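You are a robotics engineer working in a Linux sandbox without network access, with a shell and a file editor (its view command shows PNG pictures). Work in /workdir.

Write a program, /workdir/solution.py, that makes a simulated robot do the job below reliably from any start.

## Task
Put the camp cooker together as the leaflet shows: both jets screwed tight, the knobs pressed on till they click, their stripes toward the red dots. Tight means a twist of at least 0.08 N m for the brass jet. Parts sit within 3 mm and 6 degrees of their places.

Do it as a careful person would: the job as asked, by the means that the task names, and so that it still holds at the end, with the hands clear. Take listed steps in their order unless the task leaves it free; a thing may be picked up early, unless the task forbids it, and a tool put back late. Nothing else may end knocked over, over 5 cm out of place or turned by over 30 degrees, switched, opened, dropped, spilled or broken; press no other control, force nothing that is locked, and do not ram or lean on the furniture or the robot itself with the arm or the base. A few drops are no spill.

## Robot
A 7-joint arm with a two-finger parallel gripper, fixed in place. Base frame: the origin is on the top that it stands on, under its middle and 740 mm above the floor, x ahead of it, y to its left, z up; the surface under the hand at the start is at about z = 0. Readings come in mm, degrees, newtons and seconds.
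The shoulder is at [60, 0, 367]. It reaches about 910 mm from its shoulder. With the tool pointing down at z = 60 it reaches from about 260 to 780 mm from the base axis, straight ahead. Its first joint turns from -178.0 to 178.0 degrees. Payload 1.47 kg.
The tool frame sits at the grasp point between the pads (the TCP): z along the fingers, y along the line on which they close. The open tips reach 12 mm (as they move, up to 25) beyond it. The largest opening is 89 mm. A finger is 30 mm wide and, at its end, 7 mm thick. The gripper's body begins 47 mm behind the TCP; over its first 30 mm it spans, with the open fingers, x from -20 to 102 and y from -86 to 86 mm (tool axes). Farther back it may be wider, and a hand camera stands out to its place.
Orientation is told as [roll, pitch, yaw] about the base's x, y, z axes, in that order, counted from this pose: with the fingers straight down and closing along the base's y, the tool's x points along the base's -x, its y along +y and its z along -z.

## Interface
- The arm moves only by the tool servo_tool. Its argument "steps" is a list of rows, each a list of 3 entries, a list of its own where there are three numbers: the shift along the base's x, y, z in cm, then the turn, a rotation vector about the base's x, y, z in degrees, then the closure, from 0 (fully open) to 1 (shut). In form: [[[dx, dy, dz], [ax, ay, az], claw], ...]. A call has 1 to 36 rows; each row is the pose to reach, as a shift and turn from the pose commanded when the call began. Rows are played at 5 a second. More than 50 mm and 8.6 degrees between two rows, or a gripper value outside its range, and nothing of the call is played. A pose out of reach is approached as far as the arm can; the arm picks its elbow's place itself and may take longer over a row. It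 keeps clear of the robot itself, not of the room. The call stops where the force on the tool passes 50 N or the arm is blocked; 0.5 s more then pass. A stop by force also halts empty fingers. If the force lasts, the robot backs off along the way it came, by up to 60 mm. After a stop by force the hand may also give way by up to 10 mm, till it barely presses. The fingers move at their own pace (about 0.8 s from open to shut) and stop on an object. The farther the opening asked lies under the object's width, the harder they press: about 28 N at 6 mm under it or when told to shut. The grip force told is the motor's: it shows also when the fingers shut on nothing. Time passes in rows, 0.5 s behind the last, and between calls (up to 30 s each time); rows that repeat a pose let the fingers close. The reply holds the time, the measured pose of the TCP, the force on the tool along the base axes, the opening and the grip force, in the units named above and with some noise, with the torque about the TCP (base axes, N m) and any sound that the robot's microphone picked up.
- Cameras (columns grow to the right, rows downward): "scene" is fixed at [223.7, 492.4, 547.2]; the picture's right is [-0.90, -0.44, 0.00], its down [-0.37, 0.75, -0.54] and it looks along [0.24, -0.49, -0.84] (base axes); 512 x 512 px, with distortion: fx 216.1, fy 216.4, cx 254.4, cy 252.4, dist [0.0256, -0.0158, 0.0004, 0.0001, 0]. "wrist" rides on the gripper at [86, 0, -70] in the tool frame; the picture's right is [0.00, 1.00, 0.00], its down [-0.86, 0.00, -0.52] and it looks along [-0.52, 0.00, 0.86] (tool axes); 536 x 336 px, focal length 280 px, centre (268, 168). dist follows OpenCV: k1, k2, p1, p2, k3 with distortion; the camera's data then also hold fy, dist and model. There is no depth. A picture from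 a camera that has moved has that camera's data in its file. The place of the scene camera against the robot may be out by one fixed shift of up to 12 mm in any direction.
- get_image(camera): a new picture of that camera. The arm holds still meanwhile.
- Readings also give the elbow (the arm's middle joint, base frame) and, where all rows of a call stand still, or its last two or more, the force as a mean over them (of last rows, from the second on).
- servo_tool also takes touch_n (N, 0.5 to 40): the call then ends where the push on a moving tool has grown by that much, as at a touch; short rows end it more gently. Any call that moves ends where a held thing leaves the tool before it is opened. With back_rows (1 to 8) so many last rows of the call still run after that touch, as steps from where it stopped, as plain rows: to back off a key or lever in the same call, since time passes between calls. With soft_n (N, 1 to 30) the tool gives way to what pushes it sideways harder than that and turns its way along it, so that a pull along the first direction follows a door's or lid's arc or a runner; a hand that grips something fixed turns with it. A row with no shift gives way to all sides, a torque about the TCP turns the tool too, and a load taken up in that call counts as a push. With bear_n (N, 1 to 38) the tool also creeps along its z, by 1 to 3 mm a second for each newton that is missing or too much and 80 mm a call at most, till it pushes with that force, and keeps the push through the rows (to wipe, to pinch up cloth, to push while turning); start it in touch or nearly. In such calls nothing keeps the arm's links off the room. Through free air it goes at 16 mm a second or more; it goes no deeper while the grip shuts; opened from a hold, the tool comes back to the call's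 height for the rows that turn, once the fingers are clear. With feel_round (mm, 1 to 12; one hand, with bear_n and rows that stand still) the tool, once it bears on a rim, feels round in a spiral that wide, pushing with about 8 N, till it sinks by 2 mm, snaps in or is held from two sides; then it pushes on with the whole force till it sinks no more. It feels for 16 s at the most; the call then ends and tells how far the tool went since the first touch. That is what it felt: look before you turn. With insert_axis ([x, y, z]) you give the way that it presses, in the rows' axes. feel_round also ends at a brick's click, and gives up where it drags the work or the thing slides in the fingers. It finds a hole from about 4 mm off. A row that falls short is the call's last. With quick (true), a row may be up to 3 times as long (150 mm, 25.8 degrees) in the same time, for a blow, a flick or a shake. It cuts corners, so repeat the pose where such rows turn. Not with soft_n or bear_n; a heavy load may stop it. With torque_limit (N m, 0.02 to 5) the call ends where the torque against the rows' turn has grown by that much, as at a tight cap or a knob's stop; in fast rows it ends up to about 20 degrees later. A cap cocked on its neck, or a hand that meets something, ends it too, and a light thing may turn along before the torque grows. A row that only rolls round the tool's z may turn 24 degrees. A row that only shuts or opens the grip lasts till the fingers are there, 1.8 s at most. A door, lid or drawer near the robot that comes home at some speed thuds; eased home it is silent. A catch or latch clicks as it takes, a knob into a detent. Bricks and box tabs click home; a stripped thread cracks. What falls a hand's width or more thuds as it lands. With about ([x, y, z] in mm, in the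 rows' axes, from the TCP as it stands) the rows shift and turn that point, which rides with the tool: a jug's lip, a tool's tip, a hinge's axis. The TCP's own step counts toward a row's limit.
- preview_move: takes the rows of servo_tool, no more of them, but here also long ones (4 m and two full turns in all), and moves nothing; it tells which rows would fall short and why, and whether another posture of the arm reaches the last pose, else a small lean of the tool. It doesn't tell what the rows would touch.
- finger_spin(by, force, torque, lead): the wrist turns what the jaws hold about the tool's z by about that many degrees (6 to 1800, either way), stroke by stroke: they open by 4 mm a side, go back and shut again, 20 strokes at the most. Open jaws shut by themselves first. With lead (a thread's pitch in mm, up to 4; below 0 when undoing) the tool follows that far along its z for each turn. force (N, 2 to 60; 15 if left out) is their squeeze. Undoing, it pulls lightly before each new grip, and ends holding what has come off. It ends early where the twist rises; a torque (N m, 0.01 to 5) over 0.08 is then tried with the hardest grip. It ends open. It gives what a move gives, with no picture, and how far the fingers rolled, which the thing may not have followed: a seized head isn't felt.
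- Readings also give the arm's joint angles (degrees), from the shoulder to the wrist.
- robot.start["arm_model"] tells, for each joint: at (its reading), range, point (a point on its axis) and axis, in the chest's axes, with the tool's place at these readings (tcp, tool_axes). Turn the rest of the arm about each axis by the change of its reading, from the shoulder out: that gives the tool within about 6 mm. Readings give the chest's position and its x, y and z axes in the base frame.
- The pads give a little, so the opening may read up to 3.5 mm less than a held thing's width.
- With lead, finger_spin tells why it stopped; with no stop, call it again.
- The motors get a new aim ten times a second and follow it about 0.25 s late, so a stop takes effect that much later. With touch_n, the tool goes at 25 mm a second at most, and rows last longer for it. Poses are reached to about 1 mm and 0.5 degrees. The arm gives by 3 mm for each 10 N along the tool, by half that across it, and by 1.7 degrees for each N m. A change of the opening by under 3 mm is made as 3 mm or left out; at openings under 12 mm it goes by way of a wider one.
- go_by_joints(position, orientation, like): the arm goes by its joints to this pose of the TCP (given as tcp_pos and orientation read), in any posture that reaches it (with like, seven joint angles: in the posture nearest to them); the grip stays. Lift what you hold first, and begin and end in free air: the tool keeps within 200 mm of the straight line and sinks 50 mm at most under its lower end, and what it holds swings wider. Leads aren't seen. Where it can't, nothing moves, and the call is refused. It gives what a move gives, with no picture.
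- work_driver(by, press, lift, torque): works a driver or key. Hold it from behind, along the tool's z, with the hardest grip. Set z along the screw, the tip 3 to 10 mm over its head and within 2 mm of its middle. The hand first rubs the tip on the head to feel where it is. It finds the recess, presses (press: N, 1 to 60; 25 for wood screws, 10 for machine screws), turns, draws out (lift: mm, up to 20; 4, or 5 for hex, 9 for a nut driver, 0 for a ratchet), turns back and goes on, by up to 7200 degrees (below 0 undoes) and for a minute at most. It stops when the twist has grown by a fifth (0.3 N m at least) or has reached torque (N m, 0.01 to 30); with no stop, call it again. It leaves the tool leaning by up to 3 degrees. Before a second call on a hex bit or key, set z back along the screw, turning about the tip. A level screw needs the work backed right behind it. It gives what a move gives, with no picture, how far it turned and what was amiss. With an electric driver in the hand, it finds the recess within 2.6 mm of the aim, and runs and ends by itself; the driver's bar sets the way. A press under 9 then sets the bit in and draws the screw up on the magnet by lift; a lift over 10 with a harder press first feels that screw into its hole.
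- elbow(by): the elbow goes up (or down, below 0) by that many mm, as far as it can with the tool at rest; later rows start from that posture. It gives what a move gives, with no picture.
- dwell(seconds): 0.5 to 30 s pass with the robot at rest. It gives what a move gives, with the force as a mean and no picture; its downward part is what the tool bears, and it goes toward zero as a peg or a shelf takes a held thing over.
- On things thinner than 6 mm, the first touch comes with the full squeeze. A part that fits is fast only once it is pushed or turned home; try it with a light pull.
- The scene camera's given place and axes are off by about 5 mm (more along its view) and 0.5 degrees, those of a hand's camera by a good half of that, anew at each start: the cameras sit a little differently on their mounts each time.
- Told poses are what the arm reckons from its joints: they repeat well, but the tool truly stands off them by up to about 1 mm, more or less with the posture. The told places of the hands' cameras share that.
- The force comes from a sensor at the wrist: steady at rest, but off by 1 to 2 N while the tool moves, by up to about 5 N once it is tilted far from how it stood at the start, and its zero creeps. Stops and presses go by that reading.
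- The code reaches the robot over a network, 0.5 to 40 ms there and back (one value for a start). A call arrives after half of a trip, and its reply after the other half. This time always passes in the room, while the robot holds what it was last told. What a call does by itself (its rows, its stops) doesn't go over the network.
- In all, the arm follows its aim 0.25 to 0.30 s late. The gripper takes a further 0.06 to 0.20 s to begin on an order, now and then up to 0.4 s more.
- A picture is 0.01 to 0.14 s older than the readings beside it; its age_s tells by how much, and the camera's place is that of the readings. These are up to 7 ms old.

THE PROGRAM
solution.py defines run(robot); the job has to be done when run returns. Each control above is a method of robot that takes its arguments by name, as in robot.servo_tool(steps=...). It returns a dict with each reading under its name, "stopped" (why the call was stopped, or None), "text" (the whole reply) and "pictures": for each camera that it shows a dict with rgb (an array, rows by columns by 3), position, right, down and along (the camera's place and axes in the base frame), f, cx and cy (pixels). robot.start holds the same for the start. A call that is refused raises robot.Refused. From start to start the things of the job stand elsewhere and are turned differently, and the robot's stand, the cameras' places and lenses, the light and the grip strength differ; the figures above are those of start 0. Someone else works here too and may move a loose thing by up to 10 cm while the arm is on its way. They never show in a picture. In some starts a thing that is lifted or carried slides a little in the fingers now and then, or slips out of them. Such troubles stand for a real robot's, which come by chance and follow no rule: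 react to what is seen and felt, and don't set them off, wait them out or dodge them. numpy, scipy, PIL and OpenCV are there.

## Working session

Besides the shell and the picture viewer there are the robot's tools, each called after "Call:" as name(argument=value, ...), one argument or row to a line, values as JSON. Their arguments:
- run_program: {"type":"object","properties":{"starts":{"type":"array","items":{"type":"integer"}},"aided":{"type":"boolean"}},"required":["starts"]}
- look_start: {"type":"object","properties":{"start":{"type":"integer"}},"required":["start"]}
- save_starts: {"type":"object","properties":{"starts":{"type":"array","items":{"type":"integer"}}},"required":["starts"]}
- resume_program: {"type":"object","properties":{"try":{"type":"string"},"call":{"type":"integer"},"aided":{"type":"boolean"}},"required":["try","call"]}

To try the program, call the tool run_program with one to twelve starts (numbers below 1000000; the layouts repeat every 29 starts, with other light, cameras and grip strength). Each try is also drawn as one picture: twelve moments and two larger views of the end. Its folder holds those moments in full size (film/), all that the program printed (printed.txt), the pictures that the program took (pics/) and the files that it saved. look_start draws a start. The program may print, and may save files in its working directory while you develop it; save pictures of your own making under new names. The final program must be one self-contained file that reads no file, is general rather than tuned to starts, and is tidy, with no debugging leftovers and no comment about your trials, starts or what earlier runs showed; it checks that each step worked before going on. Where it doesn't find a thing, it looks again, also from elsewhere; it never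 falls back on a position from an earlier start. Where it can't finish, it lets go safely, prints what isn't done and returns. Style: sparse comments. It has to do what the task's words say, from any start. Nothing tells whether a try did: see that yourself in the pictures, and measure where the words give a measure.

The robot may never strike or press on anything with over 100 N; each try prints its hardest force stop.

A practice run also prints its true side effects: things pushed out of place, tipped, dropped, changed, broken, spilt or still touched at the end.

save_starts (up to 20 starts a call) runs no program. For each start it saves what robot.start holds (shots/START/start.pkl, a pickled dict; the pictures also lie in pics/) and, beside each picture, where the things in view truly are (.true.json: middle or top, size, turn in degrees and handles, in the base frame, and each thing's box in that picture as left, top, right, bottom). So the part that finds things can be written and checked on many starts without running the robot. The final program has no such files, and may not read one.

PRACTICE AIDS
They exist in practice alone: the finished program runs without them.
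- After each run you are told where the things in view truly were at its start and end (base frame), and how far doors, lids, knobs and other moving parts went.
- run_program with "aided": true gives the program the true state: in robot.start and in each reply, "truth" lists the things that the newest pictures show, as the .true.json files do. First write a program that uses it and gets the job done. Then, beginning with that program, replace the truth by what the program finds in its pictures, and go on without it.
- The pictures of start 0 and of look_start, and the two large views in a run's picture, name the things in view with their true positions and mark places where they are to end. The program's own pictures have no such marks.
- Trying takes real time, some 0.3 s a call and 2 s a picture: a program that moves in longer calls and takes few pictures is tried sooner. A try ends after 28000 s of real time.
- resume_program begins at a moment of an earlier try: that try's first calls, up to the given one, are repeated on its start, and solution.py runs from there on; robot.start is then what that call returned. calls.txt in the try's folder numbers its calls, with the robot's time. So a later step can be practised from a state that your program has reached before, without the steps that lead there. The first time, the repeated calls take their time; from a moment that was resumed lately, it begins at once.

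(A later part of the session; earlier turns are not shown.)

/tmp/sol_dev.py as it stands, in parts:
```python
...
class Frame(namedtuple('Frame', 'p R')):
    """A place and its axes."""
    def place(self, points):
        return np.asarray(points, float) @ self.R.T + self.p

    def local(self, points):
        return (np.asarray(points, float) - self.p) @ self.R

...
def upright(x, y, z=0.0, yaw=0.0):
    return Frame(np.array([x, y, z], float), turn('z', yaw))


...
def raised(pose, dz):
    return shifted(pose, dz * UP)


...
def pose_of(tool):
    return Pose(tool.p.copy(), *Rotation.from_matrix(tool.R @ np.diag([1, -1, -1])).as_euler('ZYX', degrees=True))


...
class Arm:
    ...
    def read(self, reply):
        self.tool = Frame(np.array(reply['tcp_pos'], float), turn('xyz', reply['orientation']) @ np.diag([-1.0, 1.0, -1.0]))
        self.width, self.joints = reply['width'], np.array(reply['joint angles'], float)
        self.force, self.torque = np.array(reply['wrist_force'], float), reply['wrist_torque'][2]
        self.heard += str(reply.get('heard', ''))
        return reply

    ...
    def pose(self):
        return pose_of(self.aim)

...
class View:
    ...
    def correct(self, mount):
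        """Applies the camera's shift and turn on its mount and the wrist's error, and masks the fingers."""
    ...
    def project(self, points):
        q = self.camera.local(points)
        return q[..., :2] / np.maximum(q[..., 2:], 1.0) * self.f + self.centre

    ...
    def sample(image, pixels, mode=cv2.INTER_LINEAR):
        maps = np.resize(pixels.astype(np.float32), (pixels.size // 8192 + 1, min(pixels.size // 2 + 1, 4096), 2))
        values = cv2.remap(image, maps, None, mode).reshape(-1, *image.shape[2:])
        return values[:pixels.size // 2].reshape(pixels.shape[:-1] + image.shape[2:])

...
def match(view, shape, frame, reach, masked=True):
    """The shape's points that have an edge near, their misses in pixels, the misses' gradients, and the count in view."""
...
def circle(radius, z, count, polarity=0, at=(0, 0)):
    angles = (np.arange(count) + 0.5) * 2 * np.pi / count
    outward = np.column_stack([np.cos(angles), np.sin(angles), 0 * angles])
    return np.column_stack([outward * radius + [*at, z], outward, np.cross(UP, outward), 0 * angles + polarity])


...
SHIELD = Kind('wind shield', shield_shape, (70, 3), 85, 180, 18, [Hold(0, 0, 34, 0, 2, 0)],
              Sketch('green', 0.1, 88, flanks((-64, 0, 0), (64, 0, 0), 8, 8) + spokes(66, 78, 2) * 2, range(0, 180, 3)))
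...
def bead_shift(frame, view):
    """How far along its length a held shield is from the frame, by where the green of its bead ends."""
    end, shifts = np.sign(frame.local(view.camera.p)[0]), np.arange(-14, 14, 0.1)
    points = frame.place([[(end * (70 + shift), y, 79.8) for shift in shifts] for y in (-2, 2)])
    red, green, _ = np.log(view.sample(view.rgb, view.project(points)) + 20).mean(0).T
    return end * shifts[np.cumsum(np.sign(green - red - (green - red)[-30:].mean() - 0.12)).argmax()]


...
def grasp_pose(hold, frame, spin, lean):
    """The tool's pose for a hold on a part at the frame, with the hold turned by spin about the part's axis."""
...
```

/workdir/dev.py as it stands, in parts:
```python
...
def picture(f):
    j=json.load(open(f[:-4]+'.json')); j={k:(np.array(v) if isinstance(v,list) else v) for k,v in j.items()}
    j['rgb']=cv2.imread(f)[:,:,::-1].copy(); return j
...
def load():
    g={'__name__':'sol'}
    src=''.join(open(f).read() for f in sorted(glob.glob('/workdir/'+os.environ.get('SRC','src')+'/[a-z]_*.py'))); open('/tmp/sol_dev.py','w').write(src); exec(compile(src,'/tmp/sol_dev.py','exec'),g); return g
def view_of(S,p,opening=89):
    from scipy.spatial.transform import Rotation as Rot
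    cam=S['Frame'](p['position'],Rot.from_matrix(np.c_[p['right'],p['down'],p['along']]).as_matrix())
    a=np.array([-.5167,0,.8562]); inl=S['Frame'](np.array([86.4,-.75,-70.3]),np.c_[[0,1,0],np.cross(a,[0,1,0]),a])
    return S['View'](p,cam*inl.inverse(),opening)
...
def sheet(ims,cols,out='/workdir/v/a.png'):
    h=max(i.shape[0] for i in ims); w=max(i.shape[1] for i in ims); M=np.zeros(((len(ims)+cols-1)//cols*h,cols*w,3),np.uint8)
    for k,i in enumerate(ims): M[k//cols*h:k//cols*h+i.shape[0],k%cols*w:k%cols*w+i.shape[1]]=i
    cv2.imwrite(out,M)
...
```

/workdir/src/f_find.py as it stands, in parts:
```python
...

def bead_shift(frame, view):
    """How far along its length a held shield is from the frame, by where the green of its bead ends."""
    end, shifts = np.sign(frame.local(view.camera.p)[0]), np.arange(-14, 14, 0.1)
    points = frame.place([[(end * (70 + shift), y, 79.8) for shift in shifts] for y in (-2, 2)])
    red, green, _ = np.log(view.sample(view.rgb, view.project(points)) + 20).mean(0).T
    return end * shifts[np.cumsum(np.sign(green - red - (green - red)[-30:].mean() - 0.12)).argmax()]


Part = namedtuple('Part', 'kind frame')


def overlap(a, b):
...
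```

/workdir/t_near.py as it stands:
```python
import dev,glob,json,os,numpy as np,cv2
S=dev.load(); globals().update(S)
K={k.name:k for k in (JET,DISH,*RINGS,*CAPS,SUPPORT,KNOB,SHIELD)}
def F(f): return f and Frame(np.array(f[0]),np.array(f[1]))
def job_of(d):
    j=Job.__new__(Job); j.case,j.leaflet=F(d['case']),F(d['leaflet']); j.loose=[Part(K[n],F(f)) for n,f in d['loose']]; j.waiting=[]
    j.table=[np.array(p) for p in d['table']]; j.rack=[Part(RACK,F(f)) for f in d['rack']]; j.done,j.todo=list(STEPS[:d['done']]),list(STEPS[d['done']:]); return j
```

```bash
cd /workdir; sed -n 268,395p src/h_job.py
```

```text
            self.load = None
            raise Trouble('the drip dish does not show where it should be held')
        first, second, meant = view.tool.local(before.p), view.tool.local(after.p), tool_at(pose).inverse() * before
        x, _, z = first if share < 0.6 else second if abs(second[0] - first[0]) > 1.5 else (first + second) / 2
        held = arm.tool.inverse() * view.tool * Frame(np.array([x, meant.p[1], z]), meant.R)
        clear = outside(pose, np.vstack([hand_points(arm.width), held.place(kind.points)]))
        self.load = self.load._replace(held=held, source=clear)
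        arm.line(raised(clear, 26 if kind is SHIELD else 5), 8)

    def let_go(self):
        """Opens a little and draws back upward; returns the frame at which the part was left."""
        arm, load = self.arm, self.load
        frame, self.load = arm.tool * load.held, None
        self.astray = frame.place(BODIES[load.kind].middle)
        arm.jaws(load.width + load.kind.slack)
        top = frame.place(load.kind.points)[:, 2].max()
        arm.play(straight(arm.pose, raised(arm.pose, max(top + 6 - lowest(arm.pose, hand_points(arm.width)), 0)), 10))
        return frame

    def set_down(self, pose):
        self.travel(raised(pose, 40))
        self.arm.touch(raised(pose, -4), 3)
        return self.let_go()

    # ------------------------------------------------------------ fitting a part

    def pose_at(self, seat, heading, lean):
        """The tool's pose, near the given heading and lean, that stands the held part at the seat."""
        kind, held = self.load.kind, self.load.held
        R = axes(heading, lean) @ held.R
        lean -= np.degrees(np.arcsin(R[:, 2] @ unit(heading)))
        if kind.symmetry:
            heading -= wrap(Frame(seat.p, R).yaw - seat.yaw, kind.symmetry)
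        return Pose(seat.p - axes(heading, lean) @ held.p, heading, lean)

    def holding(self):
        return self.load is not None and self.arm.width > max(self.load.width - 2.5, 0.8)

    def check_load(self, view):
        """The part may have slid down or swung aside in the fingers."""
        load, tool = self.load, self.arm.tool
        if not self.holding():
            raise Trouble(f'the {load.kind.name} slipped out of the fingers')
        pads = upright(*tool.place([0, 0, 15]), self.arm.pose.heading)
        fits = [fit(load.kind.shape, raised(tool * load.held, -down), [view], (0, 1, 4, 0, 0, 0), (8, 6, 4, 3, 2, 1.5), pads)
                for down in ((0,) if load.kind is SHIELD else (0, 5, 10))]
        frame, share = max(fits, key=lambda found: found[1] + 0.2 * (found is fits[0]))
        _, aside, slide = (frame.p - tool.place(load.held.p)) @ pads.R
        self.note_slide(pads.R @ [0, aside * (share > 0.5), slide * (slide < -1)])

    def note_slide(self, way):
        self.load = self.load._replace(held=shifted(self.load.held, way @ self.arm.tool.R))

    def gauge(self, pose):
        """Feels how low a shield hangs, by setting it down across the walls of its slot."""
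        arm, across = self.arm, raised(pose, SHIELD.entry)._replace(heading=pose.heading + 7)
        arm.line(raised(across, SHIELD.sag + 10))
        if not arm.touch(raised(across, -14), 1.5, 3):
            raise Trouble('the wind shield meets nothing at its slot')
        self.note_slide((across.p - arm.tool.p) * UP)
        arm.line(raised(arm.pose, 6))

    def check_case(self, view):
        start = upright(*self.case.p[:2], 0, self.case.yaw)
        case, share = fit(case_shape, start, [view], (3, 3, 0.5, 0.05, 0.05, 0.5), (8, 5, 3, 2, 1.5))
        if share < 0.28:
            found, merit = find_case([view])
            case = found if merit > 0.15 else start
        self.case = case

    def sink(self, aim):
        """Goes down till the held part rests, giving way to a sloping mouth; returns the tool's height over the aim."""
        arm, calm = self.arm, self.arm.force
        for _ in range(5):
            if not arm.touch(raised(aim, -6), 1.0, 3.0):
                raise Trouble(f'the {self.load.kind.name} meets nothing at its seat')
            height, push = arm.tool.p[2] - aim.p[2], (arm.force - calm) * [1, 1, 0]
            if not 2 < height < self.load.kind.entry - 1.2 or np.linalg.norm(push) < 0.7:
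                break
            aim = aim._replace(p=arm.tool.p - height * UP + 0.8 * push / np.linalg.norm(push))
            arm.follow([raised(aim, height)] * 2)
        return height

    def lower(self, pose):
        """Lowers the held part into its seat; where it catches, tries the likeliest offset not yet tried."""
        arm, kind = self.arm, self.load.kind
        R = turn('z', pose.heading)
        likely = np.exp(-0.5 * ((OFFSETS / [1.5, 2.5 if kind is SHIELD else 1.2, 1]) ** 2).sum(1))
        height = kind.entry + 7
        for _ in range(16):
            aim = shifted(pose, R @ OFFSETS[likely.argmax()])
            arm.line(raised(aim, height))
            caught = self.sink(aim)
            if caught < min(kind.entry / 2, 5 + kind.sag):
                return
            reached = (arm.tool.p - pose.p) @ R
            likely *= 1 - 0.9 * np.exp(-0.5 * (((OFFSETS - reached) / [0.8, 1.5 if kind is SHIELD else 0.8, np.inf]) ** 2).sum(1))
            height = max(caught, kind.entry) + 3
            arm.follow([raised(arm.pose, height - caught)])
        raise Trouble(f'the {kind.name} does not go into its seat')

    def thread(self, pose):
        """Feels the held part onto its stud or spindle."""
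        arm, kind = self.arm, self.load.kind
        for offset in ((0, 0), (3, 0), (-3, 0), (0, 3), (0, -3)):
            arm.line(shifted(pose, turn('z', pose.heading) @ [*offset, kind.entry + 4]), 8)
            found = arm.feel()
            if not self.holding():
                raise Trouble(f'the {kind.name} slipped out of the fingers')
            aside, height = np.linalg.norm((arm.tool.p - pose.p)[:2]), arm.tool.p[2] - pose.p[2]
            if found and aside < 5.5 and -4 < height < 5.5 or arm.touch(raised(arm.pose, kind.entry + 4 - height), 1.5, 8):
                return
        raise Trouble(f'the {kind.name} does not go onto its seat')

    def screw(self, place):
        """Grips the jet by its top, so that the fingertips stay off the burner as it goes down."""
        arm, self.load, self.astray = self.arm, None, place.p

        def open_at(tips):
            arm.jaws(25)
            arm.line(Pose(np.array([*arm.pose.p[:2], place.p[2] + tips + finger_reach(16)]), arm.pose.heading, 0.0))

        for tips in (9, 7.5, 6.5, 6.5, 6.5):
            open_at(tips)
            reply = arm.read(self.robot.finger_spin(by=720, lead=1.0, torque=0.12))
            arm.aim, arm.claw = arm.tool, 1 - arm.width / 89
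            if 'twist' in (reply['stopped'] or ''):
                open_at(5.5)
```

```bash
cd /workdir; grep -H "  shift " runs/*/log.txt | wc -l; grep -H "  shift " runs/*/log.txt | grep array | wc -l;  grep -H "  shift " runs/124*/log.txt; ls runs/124_start110/pics | head -8; cat show.py
```

```text
155
155
runs/124_start110/log.txt:[422 #74 891s]     shift -0.6 [array([ 0. ,  0.1, 43. ])]
runs/124_start110/log.txt:[441 #76 920s]     shift -14.0 [array([21.3,  0. , 43. ])]
runs/124_start110/log.txt:[507 #78 1016s]     shift -14.0 [array([32.5, -0.1, 43. ])]
runs/124_start110/log.txt:[571 #80 1112s]     shift -14.0 [array([44.7,  0.1, 43. ])]
runs/124_start110/log.txt:[637 #82 1211s]     shift -14.0 [array([59. , -0.5, 43. ])]
runs/124_start110/log.txt:[701 #84 1306s]     shift -14.0 [array([71.2, -0.3, 43. ])]
runs/124_start110/log.txt:[767 #86 1403s]     shift 1.0 [array([83.5, -1.2, 43. ])]
runs/124_start110/log.txt:[829 #88 1498s]     shift 5.3 [array([87.2, 41.1,  2. ])]
runs/124_start111/log.txt:[497 #91 972s]     shift 0.5 [array([ 0.8, -0.3, 43. ])]
runs/124_start111/log.txt:[520 #93 1011s]     shift -14.0 [array([-14.8,  -0.7,  43. ])]
runs/124_start111/log.txt:[546 #97 1064s]     shift -0.7 [array([-0.8, -1.2, 43. ])]
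runs/124_start111/log.txt:[569 #101 1114s]     shift -0.4 [array([-0.4, -0.7, 43. ])]
runs/124_start111/log.txt:[589 #103 1150s]     shift 0.3 [array([ 0.8,  0. , 43. ])]
runs/124_start111/log.txt:[615 #107 1204s]     shift 1.3 [array([ 0.5, -1.3, 43. ])]
runs/124_start111/log.txt:[633 #109 1238s]     shift 0.6 [array([ 0.8,  0. , 43. ])]
runs/124_start112/log.txt:[404 #72 860s]     shift -1.2 [array([-0.8,  0.1, 43. ])]
runs/124_start112/log.txt:[422 #74 891s]     shift 6.4 [array([ 0.2,  0.1, 43. ])]
runs/124_start112/log.txt:[484 #76 982s]     shift 5.2 [array([-4.7,  0.7, 43. ])]
runs/124_start112/log.txt:[546 #78 1073s]     shift -8.8 [array([-9.2,  0.5, 43. ])]
runs/124_start112/log.txt:[569 #82 1120s]     shift -0.7 [array([-0.7, -0.3, 43. ])]
runs/124_start112/log.txt:[592 #86 1170s]     shift -0.8 [array([-0.7, -0.4, 43. ])]
runs/124_start112/log.txt:[614 #88 1209s]     shift -1.1 [array([-0.1,  0.7, 43. ])]
runs/124_start112/log.txt:[643 #92 1265s]     shift -1.0 [array([-0.8, -0.7, 43. ])]
runs/124_start112/log.txt:[663 #94 1301s]     shift 4.9 [array([-0.5, -0.7, 43. ])]
000_scene.json
000_scene.png
000_wrist.json
000_wrist.png
006_wrist.json
006_wrist.png
009_wrist.json
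009_wrist.png
# show.py cols scale RUN:call[,call..] ...  -> v/a.png (the picture taken at or just before each call)
import dev,glob,cv2,sys,os,numpy as np
ims=[]; cols,k=int(sys.argv[1]),float(sys.argv[2])
for a in sys.argv[3:]:
    r,cs=a.split(':'); fs=sorted(glob.glob(f'runs/{r}/pics/*wrist.png'),key=lambda f:int(os.path.basename(f).split('_')[0]))
    for c in cs.split(','):
        f=fs[int(c)] if c[0]=='-' else fs[int(c[1:])] if c[0]=='#' else None
        im=cv2.imread(f); im=(255*(im/255)**.75).astype(np.uint8); im=cv2.resize(im,None,fx=k,fy=k,interpolation=cv2.INTER_CUBIC); cv2.putText(im,r+' '+os.path.basename(f)[:4],(4,14),0,.45,(0,0,255),1); ims.append(im)
dev.sheet(ims,cols)
```

```bash
cd /workdir; grep -n "SHIELD = " -B3 -A10 src/e_parts.py; grep -n "def grasp_pose" -A12 src/*.py; grep -n "Hold = " -B3 -A3 src/*.py;  grep -n "def plan_stand" -A16 src/*.py; grep -n "def plan_bead_grip" -A22 src/*.py; grep -n "class View" -A75 src/b_view.py; sed -n '/\[42[0-9] /,/\[510 /p' runs/124_start110/log.txt | cut -c1-170 | head -50
```

```text
106-KNOB = Kind('gas knob', knob_shape, (15,), 25, 360, 9, [Hold(0, 0, 11.3, heading, 10, 8) for heading in (0, 180)],
107-            Sketch('dark', 0.5, 9, spokes(10, 22), [0]))
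108-KNOB.spare_holds = [Hold(0, 0, 2.5, heading, 29.4, 8) for heading in range(0, 360, 30)]
109:SHIELD = Kind('wind shield', shield_shape, (70, 3), 85, 180, 18, [Hold(0, 0, 34, 0, 2, 0)],
110-              Sketch('green', 0.1, 88, flanks((-64, 0, 0), (64, 0, 0), 8, 8) + spokes(66, 78, 2) * 2, range(0, 180, 3)))
111-SHIELD.spare_holds, SHIELD.slack, SHIELD.sag, SHIELD.leans = [Hold(0, 0, 60, 0, 6, 0)], 13.0, 38.0, LEANS[:11]
112-RACK = Kind('bay of the rack', None, (58, 22), 21, 180, 0, [], None)
113-SOCKETS = Sketch('dark', 0.3, 62, [np.add(pair, [x + dx, dy, 0]) for x in SIDES for dx, dy in CORNERS for pair in spokes(1, 14, 4)],
114-                 range(0, 180, 2))
115-# The two dark drawings at the leaflet's foot: points in them, and the ways from there to bare paper.
116-DRAWINGS = {(-143, 17): [(-18, 0), (0, -13)], (-120, 36): [(-45, 0), (0, 27)], (-82, 30): [(55, 0), (0, 28)], (-60, 22): [(18, 0), (8, -18)],
117-            (-136, 32): [(-55, 0)], (-92, 11): [(75, 0)], (-102, 42): [(70, 0)], (48, 22): [(-16, 0)], (149, 22): [(16, 0)],
118-            (73, 25): [(-58, 0), (0, 24)], (124, 25): [(60, 0), (0, 24)], (98, 34): [(-90, 0)], (98, 16): [(90, 0)]}
119-LEAFLET = Sketch('dark', 0.6, 42, [((x, y, 0), (x + dx, y + dy, 0)) for (x, y), ways in DRAWINGS.items() for dx, dy in ways],
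src/g_room.py:49:def grasp_pose(hold, frame, spin, lean):
src/g_room.py-50-    """The tool's pose for a hold on a part at the frame, with the hold turned by spin about the part's axis."""
src/g_room.py-51-    heading = frame.yaw + spin + hold.heading
src/g_room.py-52-    R, tip = axes(heading, lean), finger_reach(hold.width)
src/g_room.py-53-    p = (frame * upright(0, 0, 0, spin)).place([hold.x, hold.y, 0]) - R @ [hold.shift * np.clip(lean / 15, -1, 1), 0, tip - 6]
src/g_room.py-54-    p[2] = frame.p[2] + hold.tips - (R @ [15 * np.sign(lean), 0, tip])[2]
src/g_room.py-55-    return Pose(p, heading, lean)
src/g_room.py-56-
src/g_room.py-57-
src/g_room.py-58-def side_look(shield):
src/g_room.py-59-    """A pose from which both ends of a shield and one of its faces show."""
src/g_room.py-60-    bearing = polar(shield.p)[1]
src/g_room.py-61-    heading = bearing + wrap(shield.yaw + 90 - bearing, 180)
src/e_parts.py-64-Sketch = namedtuple('Sketch', 'tint contrast height pairs yaws')
src/e_parts.py-65-# A hold: the fingertips' place on the part (lowest corner's height), the tool's heading there, the part's
src/e_parts.py-66-# width there, and how far the fingers shift along the part when the tool leans.
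src/e_parts.py:67:Hold = namedtuple('Hold', 'x y tips heading width shift')
src/e_parts.py-68-LEANS = sorted(range(-30, 31, 3), key=abs)
src/e_parts.py-69-
src/e_parts.py-70-
src/g_stray.py:104:def plan_stand(start, seat, blocks, table):
src/g_stray.py-105-    """A plan that seats a shield from a free spot near the start."""
src/g_stray.py-106-    for _, spot in free_spots(table, blocks, start)[:40]:
src/g_stray.py-107-        stand = upright(*spot, polar(spot)[1])
src/g_stray.py-108-        plan = plan_seating(Part(SHIELD, stand), seat, blocks)
src/g_stray.py-109-        if plan.hold and gap(blocks, stand.place(SHIELD.points)) > 25:
src/g_stray.py-110-            return plan
src/g_stray.py-111-    raise Trouble('there is no free spot on the table')
src/g_stray.py-112-
src/g_stray.py-113-
src/g_stray.py-114-def plan_bead_grip(frame, blocks):
src/g_stray.py-115-    """Takes a leaning shield by its bead; the hand may stay a little steeper, clear of what the shield leans on."""
src/g_stray.py-116-    best, bead = (np.inf, None), frame._replace(p=frame.place(82 * UP))
src/g_stray.py-117-    for steeper in (0, 10):
src/g_stray.py-118-        shield = nudged(frame, np.array([0, 0, 0, -steeper * np.sign(frame.R[2, 1]), 0, 0]), bead)
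src/g_stray.py-119-        for x in range(-63, 64, 9):
src/g_stray.py-120-            for grasp in (grasp_pose(Hold(x, 0, 71, 0, 6, 0), upright(0, 0), spin, lean) for spin in (0, 180) for lean in range(-30, 31, 6)):
src/g_stray.py:114:def plan_bead_grip(frame, blocks):
src/g_stray.py-115-    """Takes a leaning shield by its bead; the hand may stay a little steeper, clear of what the shield leans on."""
src/g_stray.py-116-    best, bead = (np.inf, None), frame._replace(p=frame.place(82 * UP))
src/g_stray.py-117-    for steeper in (0, 10):
src/g_stray.py-118-        shield = nudged(frame, np.array([0, 0, 0, -steeper * np.sign(frame.R[2, 1]), 0, 0]), bead)
src/g_stray.py-119-        for x in range(-63, 64, 9):
src/g_stray.py-120-            for grasp in (grasp_pose(Hold(x, 0, 71, 0, 6, 0), upright(0, 0), spin, lean) for spin in (0, 180) for lean in range(-30, 31, 6)):
src/g_stray.py-121-                pose = pose_of(shield * tool_at(grasp))
src/g_stray.py-122-                cost = abs(x) / 8 + abs(grasp.lean) / 2 + steeper / 3
src/g_stray.py-123-                if cost < best[0]:
src/g_stray.py-124-                    cost += max(awkwardness(q, 18, blocks) for q in (pose, backed(pose, 25)))
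src/g_stray.py-125-                    best = min(best, (cost, pose), key=lambda option: option[0])
src/g_stray.py-126-    return best[1]
src/g_stray.py-127-
src/g_stray.py-128-
src/g_stray.py-129-def plan_draw(part, blocks):
src/g_stray.py-130-    """For a small part at the stand's plate: the pose that reaches under the plate for it, and one to draw it out to."""
src/g_stray.py-131-    body, best = BODIES[part.kind], (np.inf, None)
src/g_stray.py-132-    middle = upright(*part.frame.place(body.middle)[:2])
src/g_stray.py-133-    if body.size > 60 or gap(blocks[:1], middle.p[None]) > 30:
src/g_stray.py-134-        return None
src/g_stray.py-135-    for lean in (24, 30, 35, 39):
src/g_stray.py-136-        for shift in (6, 2):
10:class View:
11-    """One picture of the hand's camera, and what is read from it."""
12-
13-    def __init__(self, picture, tool, opening):
14-        self.rgb = cv2.GaussianBlur(picture['rgb'].astype(np.float32), (0, 0), 0.6)
15-        self.rgb *= np.clip(155 / (np.percentile(self.rgb[..., 1], 90) + 1), 0.8, 6)
16-        R = np.column_stack([picture[k] for k in ('right', 'down', 'along')])
17-        self.told = Frame(np.array(picture['position'], float), Rotation.from_matrix(R).as_matrix())
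18-        self.wrist = Frame(tool.p, np.column_stack([turn('z', polar(tool.p)[1])[:, :2], tool.R[:, 2]]))
19-        self.camera, self.tool, self.told_tool = self.told, tool, tool
20-        self.f, self.centre = picture['f'], np.array([picture['cx'], picture['cy']]) - 0.5
21-        self.opening = opening
22-        self.correct(np.zeros(9))
23-
24-    def correct(self, mount):
25-        """Applies the camera's shift and turn on its mount and the wrist's error, and masks the fingers."""
26-        self.tool, camera = (nudged(f, np.r_[0, 0, 0, mount[6:]], self.wrist) for f in (self.told_tool, self.told))
27-        self.camera = nudged(camera, mount[:6], camera)
28-        self.free = np.zeros(self.rgb.shape[:2], np.float32)
29-        self.free[4:-4, 4:-4] = 1
30-        inner, tip = self.opening / 2, finger_reach(self.opening)
31-        margin = 0.7 if mount.any() else 3.0
32-        for side in (-1, 1):
33-            corners = [(x * (15 + margin), side * (inner + y), tip + z) for x in (-1, 1)
34-                       for y, z in ((-margin, margin), (7 + margin, margin), (16 + margin, -20), (-margin, -60), (34, -60))]
35-            hull = cv2.convexHull(self.project(self.tool.place(corners)).round().astype(np.int32))
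36-            cv2.fillConvexPoly(self.free, hull, 0)
37-
38-    def project(self, points):
39-        q = self.camera.local(points)
40-        return q[..., :2] / np.maximum(q[..., 2:], 1.0) * self.f + self.centre
41-
42-    def on_plane(self, pixels, z):
43-        rays = np.insert((np.asarray(pixels) - self.centre) / self.f, 2, 1, axis=-1) @ self.camera.R.T
44-        return self.camera.p + rays * ((z - self.camera.p[2]) / np.minimum(rays[..., 2:], -1e-3))
45-
46-    @staticmethod
47-    def sample(image, pixels, mode=cv2.INTER_LINEAR):
48-        maps = np.resize(pixels.astype(np.float32), (pixels.size // 8192 + 1, min(pixels.size // 2 + 1, 4096), 2))
49-        values = cv2.remap(image, maps, None, mode).reshape(-1, *image.shape[2:])
50-        return values[:pixels.size // 2].reshape(pixels.shape[:-1] + image.shape[2:])
51-
52-    def sees(self, points):
53-        return self.sample(self.free, self.project(points), cv2.INTER_NEAREST) > 0
54-
55-    def edges(self, rows, reach):
56-        """Looks across each model edge for the picture's edge: its pixel, normal and strength."""
57-        points, outward, along, polarity = rows[:, :3], rows[:, 3:6], rows[:, 6:9], rows[:, 9:]
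58-        at = self.project(points)
59-        normal = (self.project(points + 0.1 * along) - at)[:, ::-1] * [-1, 1]
60-        normal /= np.linalg.norm(normal, axis=1, keepdims=True) + 1e-9
61-        normal *= np.where(((self.project(points + 0.1 * outward) - at) * normal).sum(1, keepdims=True) < 0, -1, 1)
62-        offsets = np.arange(-reach - 1, reach + 1.01, 0.5)
63-        profile = self.sample(self.rgb, at[:, None] + offsets[:, None] * normal[:, None], cv2.INTER_CUBIC)
64-        step, offsets = profile[:, 2:] - profile[:, :-2], offsets[1:-1]
65-        slope = np.where(polarity == 0, np.sqrt((step ** 2).mean(2)), polarity * step.mean(2))
66-        peak = (slope[:, 1:-1] >= slope[:, 2:]) & (slope[:, 1:-1] > slope[:, :-2])
67-        merit = peak * np.sqrt(np.maximum(slope[:, 1:-1], 0)) * np.exp(-0.7 * (offsets[1:-1] / reach) ** 2)
68-        k = merit.argmax(1) + 1
69-        a, b, c = (slope[np.arange(len(k)), k + i] for i in (-1, 0, 1))
70-        found = at + normal * (offsets[k] + np.clip(0.25 * (a - c) / (a - 2 * b + c - 1e-6), -0.5, 0.5))[:, None]
71-        return found, normal, b * (merit.max(1) > 0)
72-
73-
74-def moved(rows, frame):
75-    return np.column_stack([frame.place(rows[:, :3]), rows[:, 3:6] @ frame.R.T, rows[:, 6:9] @ frame.R.T, rows[:, 9]])
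76-
77-
78-def match(view, shape, frame, reach, masked=True):
79-    """The shape's points that have an edge near, their misses in pixels, the misses' gradients, and the count in view."""
80-    rows = moved(shape(frame.local(view.camera.p)), frame)
81-    rows = rows[view.sees(rows[:, :3]) | (not masked)]
82-    found, normal, strength = view.edges(rows, reach)
83-    keep = (strength > 5) & ((view.sample(view.free, found, cv2.INTER_NEAREST) > 0) | (not masked))
84-    points, found, normal = rows[keep, :3], found[keep], normal[keep]
85-    q = view.camera.local(points)
[422 #74 891s]     shift -0.6 [array([ 0. ,  0.1, 43. ])]
[428 #74 899s] LEANS slid 40 5.6
[429 #74 900s]     width 5.6
[431 #75 905s]     check_load [-0.   0.8 -1.5] [0. 0. 0.] 0.19
[431 #75 905s] LEANS check [0. 0. 0.] 5.6
[431 #75 905s]     check_case [0.1 0.2 0.1] [-0.  0. -0.] 0.49
[431 #75 905s] TROUBLE the wind shield has slid down to its bead
[431 #75 905s] LEANS regrip
[435 #75 913s]     touch [ 0.5  0.5 56.2] [ 0.1 -0.4 -0.4] w 5.6
[441 #76 920s]     shift -14.0 [array([21.3,  0. , 43. ])]
[445 #77 928s]     check_load [0. 0. 0.] [0. 0. 0.] 0.00
[445 #77 928s] LEANS check [0. 0. 0.] 1.9
[445 #77 928s]     check_case [ 0.4 -0.1 -0. ] [ 0.  0. -0.] 0.51
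[447 #77 936s]     touch [-0.1  0.  13.5] [ 0.7 -0.3 -0.1] w 1.9
[450 #77 941s]     touch [ 0.  -0.1 24.4] [ 0.  -0.1  0. ] w 1.9
[453 #77 944s]     touch [ 0.3 -0.5 23.9] [ 0.5 -0.5  0.1] w 1.9
[456 #77 948s]     touch [-0.1  0.3 23.9] [-0.1 -0.2  0.3] w 1.9
[459 #77 951s]     touch [-0.6  0.1 24.2] [ 0.2  0.  -0.1] w 1.9
[462 #77 955s]     touch [ 0.4 -0.4 24.1] [-0.1  0.  -0.4] w 1.9
[465 #77 958s]     touch [-0.   0.5 24. ] [ 0.  -0.1  0. ] w 1.9
[468 #77 962s]     touch [-0.2 -0.1 23.8] [ 0.6 -0.3 -0.7] w 1.9
[471 #77 965s]     touch [ 0.4 -0.3 23.8] [-0.3 -0.2  0.1] w 1.9
[474 #77 968s]     touch [-0.6  0.  23.8] [ 0.5 -0.2 -0.2] w 1.9
[477 #77 972s]     touch [ 0.5 -0.7 23.9] [-0.2 -0.1  1.1] w 1.9
[480 #77 975s]     touch [-0.1  1.1 23.6] [ 0.1 -0.1  0.4] w 1.9
[483 #77 979s]     touch [-0.1 -0.8 23.8] [ 0.3 -0.4 -0.4] w 1.9
[486 #77 982s]     touch [ 0.1  1.1 23.9] [ 0.7  0.2 -1.5] w 1.9
[489 #77 986s]     touch [ 0.1 -0.8 23.8] [ 0.8  0.3 -0.2] w 1.9
[492 #77 989s]     touch [ 0.4  0.6 23.9] [ 1.2 -0.3 -0.3] w 1.9
[495 #77 993s]     touch [ 0.  -0.6 23.6] [ 0.2 -0.2 -1. ] w 1.9
[496 #77 994s] TROUBLE the wind shield does not go into its seat
[496 #77 994s] LEANS regrip
[501 #77 1009s]     touch [ 0.4  0.4 14.9] [ 0.3 -0.1 -0.7] w 1.9
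[507 #78 1016s]     shift -14.0 [array([32.5, -0.1, 43. ])]
[511 #79 1024s]     check_load [0. 0. 0.] [0. 0. 0.] 0.00
[511 #79 1024s] LEANS check [0. 0. 0.] 1.9
[511 #79 1024s]     check_case [-0.1 -0.1  0.2] [-0.  0.  0.] 0.52
[513 #79 1032s]     touch [-0.1  0.1 13.7] [ 0.2 -0.6 -0.5] w 1.9
[516 #79 1037s]     touch [-0.3 -0.6 23.7] [ 0.3 -0.5 -0.2] w 1.9
[519 #79 1041s]     touch [ 0.5  0.3 23.5] [ 0.4 -0.5 -0.5] w 1.9
[522 #79 1044s]     touch [-0.  -0.  24.1] [ 0.6 -0.3 -0.3] w 1.9
[525 #79 1048s]     touch [ 0.1  0.4 23.9] [ 0.2 -0.9  0.2] w 1.9
[528 #79 1051s]     touch [-0.2 -0.4 23.9] [ 0.6 -0.4 -0.1] w 1.9
[531 #79 1055s]     touch [-0.1 -0.  23.8] [-0.8 -0.2 -0.5] w 1.9
[534 #79 1058s]     touch [-0.2 -0.2 24. ] [ 0.3 -0.3  0.2] w 1.9
[537 #79 1062s]     touch [ 0.5 -0.4 23.5] [ 0.4 -0.3 -0.5] w 1.9
[540 #79 1065s]     touch [-0.5  0.8 23.8] [ 0.1 -0.1 -0.4] w 1.9
[543 #79 1069s]     touch [-0.2 -0.4 23.8] [-0.1 -0.2 -0.2] w 1.9
[546 #79 1072s]     touch [ 0.6 -0.3 23.7] [ 0.  -0.7 -0.1] w 1.9
[549 #79 1076s]     touch [-0.2  0.4 23.1] [ 0.6 -0.3 -0.1] w 1.9
```

```bash
cd /workdir; cat > t_bead.py <<'E'
exec(open('t_near.py').read())
import re,pickle
D=[]
for lf in sorted(glob.glob('runs/*/log.txt')):
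    run=os.path.dirname(lf); L=[l for l in open(lf) if '  shift ' in l]
    if not L: continue
    fs=sorted(glob.glob(run+'/pics/*wrist.png'),key=lambda f:int(os.path.basename(f).split('_')[0]))
    snap=json.load(open(run+'/snap.json'))
    if not snap or not fs: continue
    for l in L:
        m=re.match(r'\[(\d+) #(\d+) .*shift (\S+) \[array\(\[(.*)\]\)',l)
        n,k,val,tr=int(m[1]),int(m[2]),float(m[3]),[float(x) for x in m[4].split(',')]
        if k>=len(fs): continue
        ks=[int(x) for x in snap if int(x)<=n] or [min(map(int,snap))]
        mount=np.r_[snap[str(max(ks))]['mount'],0,0,0][:9]
        v=dev.view_of(S,dev.picture(fs[k]),2); pose=pose_of(v.tool); v.correct(mount)
        q=grasp_pose(SHIELD.holds[0],upright(0,0,0,pose.heading),0,pose.lean)
        fr=upright(*(pose.p-q.p),pose.heading)
        if fr.p[2]>20: fr=raised(fr,-26)
        D.append((fs[k],mount,(fr.p,fr.R),val,tr,bead_shift(fr,v),pose.lean))
pickle.dump(D,open('/tmp/bead.pkl','wb'))
print(len(D), sum(abs(d[3]-d[5])<.7 for d in D))
for d in D:
    if abs(d[3]-d[4][0])>1.5 or abs(d[3]-d[5])>.7: print(d[0],d[2][0].round(1),d[3],d[4],'%.1f lean %.0f'%d[5:])
E
python3 t_bead.py
```

```text
150 114
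runs/089_start103/pics/371_wrist.png [291.5 225.6 105.6] -0.0 [-1.0, -0.9, 43.0] 2.5 lean -0
runs/089_start103/pics/385_wrist.png [291.4 225.3 104.9] -0.2 [-0.0, -1.2, 43.0] -3.4 lean -0
runs/089_start103/pics/416_wrist.png [434.7 304.7  93.7] 0.5 [-0.4, -1.0, 43.0] -6.0 lean -10
runs/090_start103/pics/375_wrist.png [202.  398.2  93.9] 0.2 [-0.8, -0.9, 43.0] -14.0 lean -10
runs/091_start103/pics/375_wrist.png [202.1 398.4  93.6] -0.3 [-0.8, -0.8, 43.0] -14.0 lean -10
runs/091_start103/pics/396_wrist.png [291.4 225.8 105.7] 0.1 [0.1, 1.4, 43.0] -3.7 lean 0
runs/092_start103/pics/381_wrist.png [ 369.4 -242.5   92.9] 0.2 [-0.9, -0.8, 43.0] -14.0 lean -10
runs/092_start103/pics/602_wrist.png [293.1 225.9 105.7] 1.7 [2.1, 0.7, 43.0] -6.1 lean 0
runs/092_start103/pics/641_wrist.png [ 336.3 -279.6   93.5] 0.2 [0.4, -1.0, 43.0] 11.2 lean -10
runs/092_start103/pics/728_wrist.png [376.2 140.1 105.2] -1.5 [-0.9, -0.3, 43.0] -8.1 lean -0
runs/095_start103/pics/381_wrist.png [ 336.8 -279.7   93.1] 0.1 [-0.9, -0.8, 43.0] 11.4 lean -10
runs/095_start103/pics/472_wrist.png [290.6 225.9 106.8] -1.0 [-0.9, 0.5, 43.0] -1.9 lean 0
runs/095_start103/pics/503_wrist.png [435.  305.6  93.5] 0.2 [-0.6, -1.2, 43.0] 5.8 lean -10
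runs/096_start103/pics/367_wrist.png [290.8 225.5 105.8] 0.2 [-0.7, -0.9, 43.0] -3.1 lean 0
runs/096_start103/pics/399_wrist.png [434.6 304.4  93.4] 0.6 [-0.2, -0.9, 43.0] 6.8 lean -10
runs/096_start103/pics/433_wrist.png [376.6 141.3 105.6] -0.2 [-0.6, -1.1, 43.0] -9.1 lean 0
runs/096_start103/pics/465_wrist.png [374.  -12.6 104.8] -0.2 [-0.7, -0.4, 43.0] -5.1 lean 0
runs/096_start103/pics/555_wrist.png [288.5 -93.9 104.7] 1.2 [1.5, -0.2, 43.0] -11.9 lean -0
runs/097_start49/pics/644_wrist.png [430.8 535.2   6.8] 2.6 [1.4, -0.5, 43.0] 1.4 lean 0
runs/097_start49/pics/711_wrist.png [100.7 387.    0.3] -0.6 [0.2, -0.2, 43.0] 0.4 lean 0
runs/097_start50/pics/1059_wrist.png [ 358.  -249.8    0.2] 0.2 [0.4, -0.1, 43.0] 1.4 lean 0
runs/097_start50/pics/1312_wrist.png [ 358.5 -250.1    0.2] 0.6 [1.2, 0.6, 43.0] 1.4 lean 0
runs/098_start56/pics/469_wrist.png [294.5 466.2   6.2] 1.1 [0.7, 0.1, 43.0] -0.0 lean 0
runs/098_start56/pics/492_wrist.png [335.9 459.7   6.1] 1.0 [-0.8, 0.5, 43.0] -0.9 lean 0
runs/101_start139/pics/499_wrist.png [319.4 259.4 105.7] -0.8 [-0.9, 0.4, 43.0] -10.0 lean -0
runs/101_start139/pics/527_wrist.png [406.7 177.  105.8] -0.0 [0.7, 0.0, 43.0] -8.3 lean -0
runs/101_start139/pics/554_wrist.png [410.4  25.6 105.8] 0.2 [1.0, 0.2, 43.0] -8.2 lean 0
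runs/101_start139/pics/584_wrist.png [326.9 -60.4 106.3] -0.4 [-0.2, -0.5, 43.0] -9.9 lean 0
runs/112_start51/pics/640_wrist.png [121.9 353.5  -0.2] 1.0 [1.5, -0.2, 43.0] 2.2 lean -0
runs/112_start51/pics/663_wrist.png [394.1 445.4   5.9] 2.6 [-0.6, -1.6, 43.0] -0.1 lean 0
runs/120_start109/pics/675_wrist.png [ 415.2 -158.5   -0.6] 0.6 [0.8, -0.0, 43.0] 1.6 lean 0
runs/124_start110/pics/480_wrist.png [116.7 324.6   0.1] -14.0 [21.3, 0.0, 43.0] -14.0 lean -0
runs/124_start110/pics/547_wrist.png [117.5 324.6  -0.3] -14.0 [32.5, -0.1, 43.0] -14.0 lean 0
runs/124_start110/pics/613_wrist.png [117.1 324.3  -0.6] -14.0 [44.7, 0.1, 43.0] -14.0 lean 0
runs/124_start110/pics/681_wrist.png [117.4 324.3  -0.3] -14.0 [59.0, -0.5, 43.0] -14.0 lean -0
runs/124_start110/pics/746_wrist.png [117.4 324.6  -0.4] -14.0 [71.2, -0.3, 43.0] -14.0 lean 0
runs/124_start110/pics/814_wrist.png [117.6 324.5  -0.5] 1.0 [83.5, -1.2, 43.0] 3.2 lean -0
runs/124_start110/pics/877_wrist.png [117.5 324.6  -0.2] 5.3 [87.2, 41.1, 2.0] 5.5 lean 0
runs/124_start111/pics/663_wrist.png [  8.3 619.1   6.4] 1.3 [0.5, -1.3, 43.0] 0.5 lean 0
runs/124_start112/pics/460_wrist.png [254.4 337.7  -0.4] 6.4 [0.2, 0.1, 43.0] 4.3 lean -0
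runs/124_start112/pics/523_wrist.png [254.2 337.5   0.4] 5.2 [-4.7, 0.7, 43.0] 4.6 lean 0
runs/124_start112/pics/587_wrist.png [254.5 337.6   0. ] -8.8 [-9.2, 0.5, 43.0] 1.8 lean 0
runs/124_start112/pics/708_wrist.png [ 390.2 -207.6    0. ] 4.9 [-0.5, -0.7, 43.0] -1.0 lean -0
```

```bash
cd /workdir; cat > t_bead2.py <<'E'
exec(open('t_near.py').read())
import pickle
D=[d for d in pickle.load(open('/tmp/bead.pkl','rb')) if d[2][0][2]<20]
def get(d):
    v=dev.view_of(S,dev.picture(d[0]),2); v.correct(d[1]); return Frame(*d[2]),v
E
./py <<'E'
exec(open('t_bead2.py').read())
print(len(D))
sel=[d for d in D if '124_' in d[0] and d[2][0][2]<3 and not any(x in d[0] for x in('613','681','746','814','877'))]+[D[3],D[20],D[40]]
ims=[]
for d in sel[:12]:
    f,v=get(d); end=np.sign(f.local(v.camera.p)[0])
    im=np.clip(v.rgb[:,:,::-1],0,255).astype(np.uint8).copy()
    P=v.project(f.place([(end*(70+s),y,79.8) for s in (-30,-20,-14,0,14,20) for y in (-2,2)]))
    for u in P: cv2.circle(im,(int(u[0]),int(u[1])),2,(0,0,255),-1)
    im=im[:,148:388].copy(); cv2.putText(im,'%s %.1f'%(d[0][14:17]+'/'+d[0][-13:-10],d[4][0]*end),(3,14),0,.45,(0,0,255),1); ims.append(im)
    print(f.local(v.camera.p))
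dev.sheet(ims,6)
E
```

```text
128
[ 87.32  -0.28 128.1 ]
[ 87.54  -0.3  127.89]
[ 89.8    0.92 132.59]
[ 90.47   0.7  131.88]
[ 85.7   -4.73 124.43]
[ 86.36  -4.88 123.85]
[ 85.9   -5.18 124.21]
[ 85.99  -5.3  124.13]
[ 85.63  -4.61 124.53]
[ 86.84   0.13 123.41]
[ 88.62   1.61 129.83]
[ 88.87   1.28 132.72]
```

View /workdir/v/a.png

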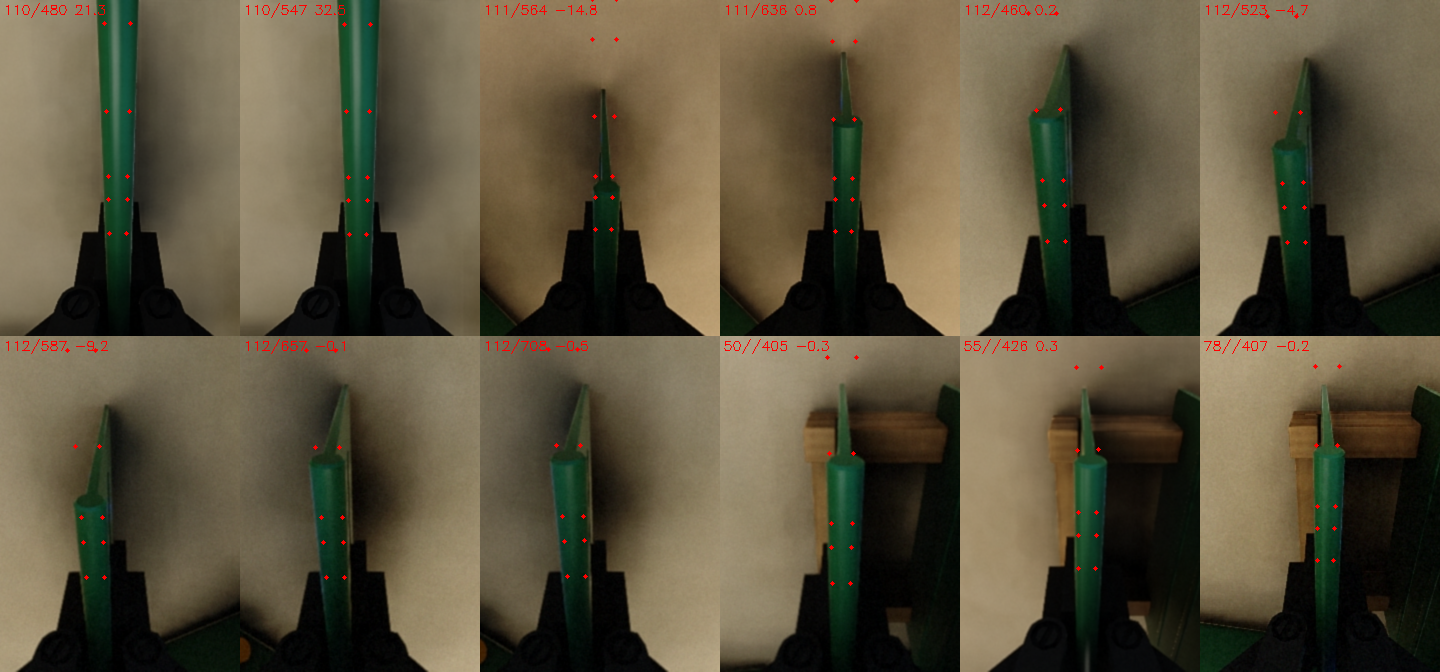

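```bash
cd /workdir; ./py <<'E'
exec(open('t_bead2.py').read())
def new(frame, view, th=0.2, step=1.0, z=80.5):
    end, side, _ = np.sign(frame.local(view.camera.p))
    shifts = np.arange(-28, 14, 0.1)
    points = frame.place([[(end * (70 + shift), -side * y, z) for y in np.arange(-2, 8, 0.1)] for shift in shifts])
    red, green, _ = np.log(view.sample(view.rgb, view.project(points)) + 20).T
    breadth = 0.1 * (green - red > np.median((green - red)[-10:]) + th).sum(0)
    return end * shifts[np.cumsum(np.sign(breadth - np.median(breadth[:100]) + step)).argmax()]
G=[(d,*get(d)) for d in D]
for name,fn in (('old',bead_shift),('new',new),('th.15',lambda f,v:new(f,v,.15)),('th.3',lambda f,v:new(f,v,.3)),('st1.4',lambda f,v:new(f,v,.2,1.4)),('.3st1.4',lambda f,v:new(f,v,.3,1.4))):
  for dy in (0,-1,1):
    E=[]
    for d,f,v in G:
        if abs(d[4][0])>16: continue
        # truth was logged in the plan's frame, whose x may be reversed: compare with the logged value where that was right
        E.append((fn(f*upright(0,dy),v),d[5],d[4][0],d[3]))
    E=np.array(E); e=E[:,0]-E[:,2]
    print(name,dy,'mean %.2f sd %.2f max %.1f  n>2: %d'%(np.median(e),e.std(),abs(e).max(),(abs(e)>2).sum()),' vs old %.2f'%np.median(E[:,0]-E[:,1]))
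print([(d[4][0],round(new(f,v),1)) for d,f,v in G if abs(d[4][0])>3])
E
```

```text
old 0 mean -0.00 sd 1.46 max 11.0  n>2: 3  vs old 0.00
old -1 mean 0.10 sd 2.33 max 10.1  n>2: 19  vs old 0.00
old 1 mean 0.80 sd 3.15 max 11.6  n>2: 48  vs old 0.60
new 0 mean -0.40 sd 0.56 max 2.2  n>2: 1  vs old -0.40
new -1 mean -0.40 sd 0.54 max 2.0  n>2: 0  vs old -0.30
new 1 mean -0.50 sd 1.24 max 12.6  n>2: 3  vs old -0.50
th.15 0 mean -0.40 sd 1.18 max 11.6  n>2: 3  vs old -0.40
th.15 -1 mean -0.40 sd 0.53 max 1.9  n>2: 0  vs old -0.30
th.15 1 mean -0.60 sd 4.07 max 20.9  n>2: 11  vs old -0.50
th.3 0 mean -0.50 sd 0.54 max 2.0  n>2: 0  vs old -0.40
th.3 -1 mean -0.50 sd 0.54 max 2.1  n>2: 1  vs old -0.40
th.3 1 mean -0.60 sd 0.58 max 2.2  n>2: 1  vs old -0.50
st1.4 0 mean -0.20 sd 0.54 max 1.5  n>2: 0  vs old -0.10
st1.4 -1 mean -0.10 sd 0.53 max 1.8  n>2: 0  vs old 0.00
st1.4 1 mean -0.30 sd 0.87 max 7.5  n>2: 1  vs old -0.10
.3st1.4 0 mean -0.20 sd 0.53 max 1.6  n>2: 0  vs old -0.10
.3st1.4 -1 mean -0.20 sd 0.53 max 1.9  n>2: 0  vs old -0.10
.3st1.4 1 mean -0.30 sd 0.56 max 1.7  n>2: 0  vs old -0.20
[(8.3, np.float64(8.1)), (3.5, np.float64(2.4)), (21.3, np.float64(13.9)), (32.5, np.float64(13.9)), (44.7, np.float64(13.9)), (59.0, np.float64(13.9)), (71.2, np.float64(13.9)), (83.5, np.float64(7.9)), (87.2, np.float64(13.9)), (-14.8, np.float64(-15.5)), (-4.7, np.float64(-4.9)), (-9.2, np.float64(-9.2))]
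```

```bash
cd /workdir; ./py <<'E'
import re
s=open('src/f_find.py').read()
a=s.index('def bead_shift'); b=s.index("\n\nPart = namedtuple")
s=s[:a]+'''def bead_shift(frame, view):
    """How far along its length a held shield is from the frame, by where its green outline narrows at the bead's end."""
    (end, side, _), shifts = np.sign(frame.local(view.camera.p)), np.arange(-28, 14, 0.1)
    points = frame.place([[(end * (70 + shift), -side * y, 80.5) for y in np.arange(-2, 8, 0.1)] for shift in shifts])
    red, green, _ = np.log(view.sample(view.rgb, view.project(points)) + 20).T
    breadth = 0.1 * (green - red > np.median((green - red)[-10:]) + 0.3).sum(0)
    return end * shifts[np.cumsum(np.sign(breadth - np.median(breadth[:100]) + 1.4)).argmax()]
'''+s[b:]
open('src/f_find.py','w').write(s)
E
./py <<'E'
exec(open('t_near.py').read())
import time
out={}
for run in sorted(glob.glob('runs/1[0-2]*_start1[2-8]?')):
    snap=json.load(open(run+'/snap.json')) if os.path.exists(run+'/snap.json') else None
    mount=np.r_[snap[max(snap,key=int)]['mount'],0,0,0][:9] if snap else np.zeros(9)
    R=[]
    for jf in sorted(glob.glob(run+'/pics/*wrist.json')):
        j=json.load(open(jf))
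        if not 128<j['position'][2]<141 or int(os.path.basename(jf).split('_')[0])<330: continue
        v=dev.view_of(S,dev.picture(jf[:-5]+'.png'),2); pose=pose_of(v.tool); v.correct(mount)
        q=grasp_pose(SHIELD.holds[0],upright(0,0,0,pose.heading),0,pose.lean)
        fr=upright(*(pose.p-q.p),pose.heading)
        if abs(fr.p[2]-6)>2: continue
        P=fr.place([[(x,y,80.5) for x in range(42,52)] for y in (0,-2,2,7.5)])
        r,g,_=np.log(v.sample(v.rgb,v.project(P))+20).T; t=np.median(g-r,axis=0)
        R.append('%.1f(%.2f)'%(bead_shift(fr,v),np.sort(t[:3])[1]-t[3]))
    print(run[5:],'m' if snap else '-',*R)
E
```

```text
100_start139 m
101_start139 m -0.7(0.99) 0.7(0.75) 0.7(0.77) -0.4(0.74)
102_start141 - -0.6(1.02) -0.8(1.01) -2.4(1.02) -1.0(1.04)
102_start142 - -5.1(0.81) -3.9(0.86) -4.6(0.86) -4.9(0.82)
102_start143 - 0.0(0.87) 0.7(0.92) 0.2(0.94) 0.0(0.97)
102_start144 - -0.6(0.83) -0.8(0.88) -0.9(0.78) -0.5(0.79)
102_start145 - -1.3(0.89) -0.7(0.87) -0.8(0.86)
102_start146 - 1.1(0.81) 0.8(0.84) 1.6(0.89) 1.0(0.85)
102_start147 - -1.4(0.90) -0.4(0.88) -1.3(0.86) -0.9(0.98)
102_start148 - 3.7(1.03) 3.8(1.04) 3.9(0.91) 3.7(0.94)
102_start149 - -2.0(0.84) -1.7(0.85) -1.9(0.87)
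102_start150 - -1.6(0.88) 0.4(0.90) -0.2(0.92) -0.4(0.90)
103_start151 - 0.4(0.90) 0.2(0.92) -0.3(0.89) -0.3(0.90)
103_start152 -
103_start153 - -0.9(0.61) -0.7(0.81) -0.9(0.73) -1.0(0.68)
103_start154 - -1.0(0.96) -0.1(0.94) -0.3(0.97) -0.9(0.98)
103_start155 - 1.0(0.89) 1.0(0.96) 0.9(1.01) 0.9(0.98)
103_start156 - 0.0(0.88) 0.5(0.94) -0.6(0.95) 0.1(0.96)
103_start157 - -1.5(0.55) -1.2(0.52) -2.0(0.46) -0.9(0.41)
103_start158 - -1.0(0.90) -0.7(0.90) -0.4(0.95) -0.1(0.96)
103_start159 - -2.0(0.92) -1.9(0.86) -2.1(0.89) -1.8(0.90)
103_start160 - -0.3(0.90) 0.3(0.80) 0.4(0.96) 0.3(0.98)
104_start152 m
105_start152 -
106_start152 -
107_start152 m
108_start152 m
109_start152 -
110_start152 m
113_start161 - 13.9(-0.12) 13.9(0.16) 13.9(0.12) 13.9(0.17)
113_start162 - 0.3(0.86) -0.1(0.90) 1.3(0.95) -0.2(0.88)
113_start163 - -2.5(0.83) -1.4(0.83) -0.9(0.87) -1.2(0.90)
113_start164 - 1.8(0.77) 1.6(0.82) 0.7(0.87) 0.6(0.89)
113_start165 - -1.9(0.85) -1.9(0.91) -0.9(0.91) -2.1(0.92) -2.0(1.00)
113_start166 - 4.0(0.87) 4.0(0.85) 4.6(0.91) 3.7(0.88)
113_start167 - -0.9(0.73) 0.5(0.56) 0.0(0.75) 2.4(0.64)
113_start168 - 2.8(0.81) 5.0(0.88) 3.7(0.88) 3.5(0.85)
113_start169 - -1.7(0.91) -1.1(0.94) -2.5(0.97) -1.7(0.99)
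113_start170 - 0.9(0.96) 3.0(0.98) 1.5(1.01) 1.4(0.99)
123_start171 - 1.9(0.71) 1.8(0.72) 0.3(0.78) 1.5(0.75)
123_start172 - -0.8(0.36) -1.3(0.48) -1.3(0.54) -0.3(0.60)
123_start173 - 1.3(1.05) 0.2(0.87) 0.2(0.80) 1.0(0.79)
123_start174 - 2.8(0.89) 3.6(0.94) 2.8(0.92)
123_start175 - 2.0(0.82) 3.0(0.82) 2.8(0.78) 3.0(0.85)
123_start176 - -1.8(0.89) -1.3(0.96) -1.1(0.91) -1.7(0.97)
123_start177 - 0.7(0.91) 0.3(0.89) 1.7(0.89) 0.4(0.93)
123_start178 - -1.3(0.81) -1.6(0.81) -1.8(0.85)
123_start179 - -2.1(0.37) -2.0(0.51) -2.3(0.40) -1.9(0.49)
123_start180 - 2.1(0.97) 1.1(0.84) 1.4(0.93) 1.3(0.95)
```

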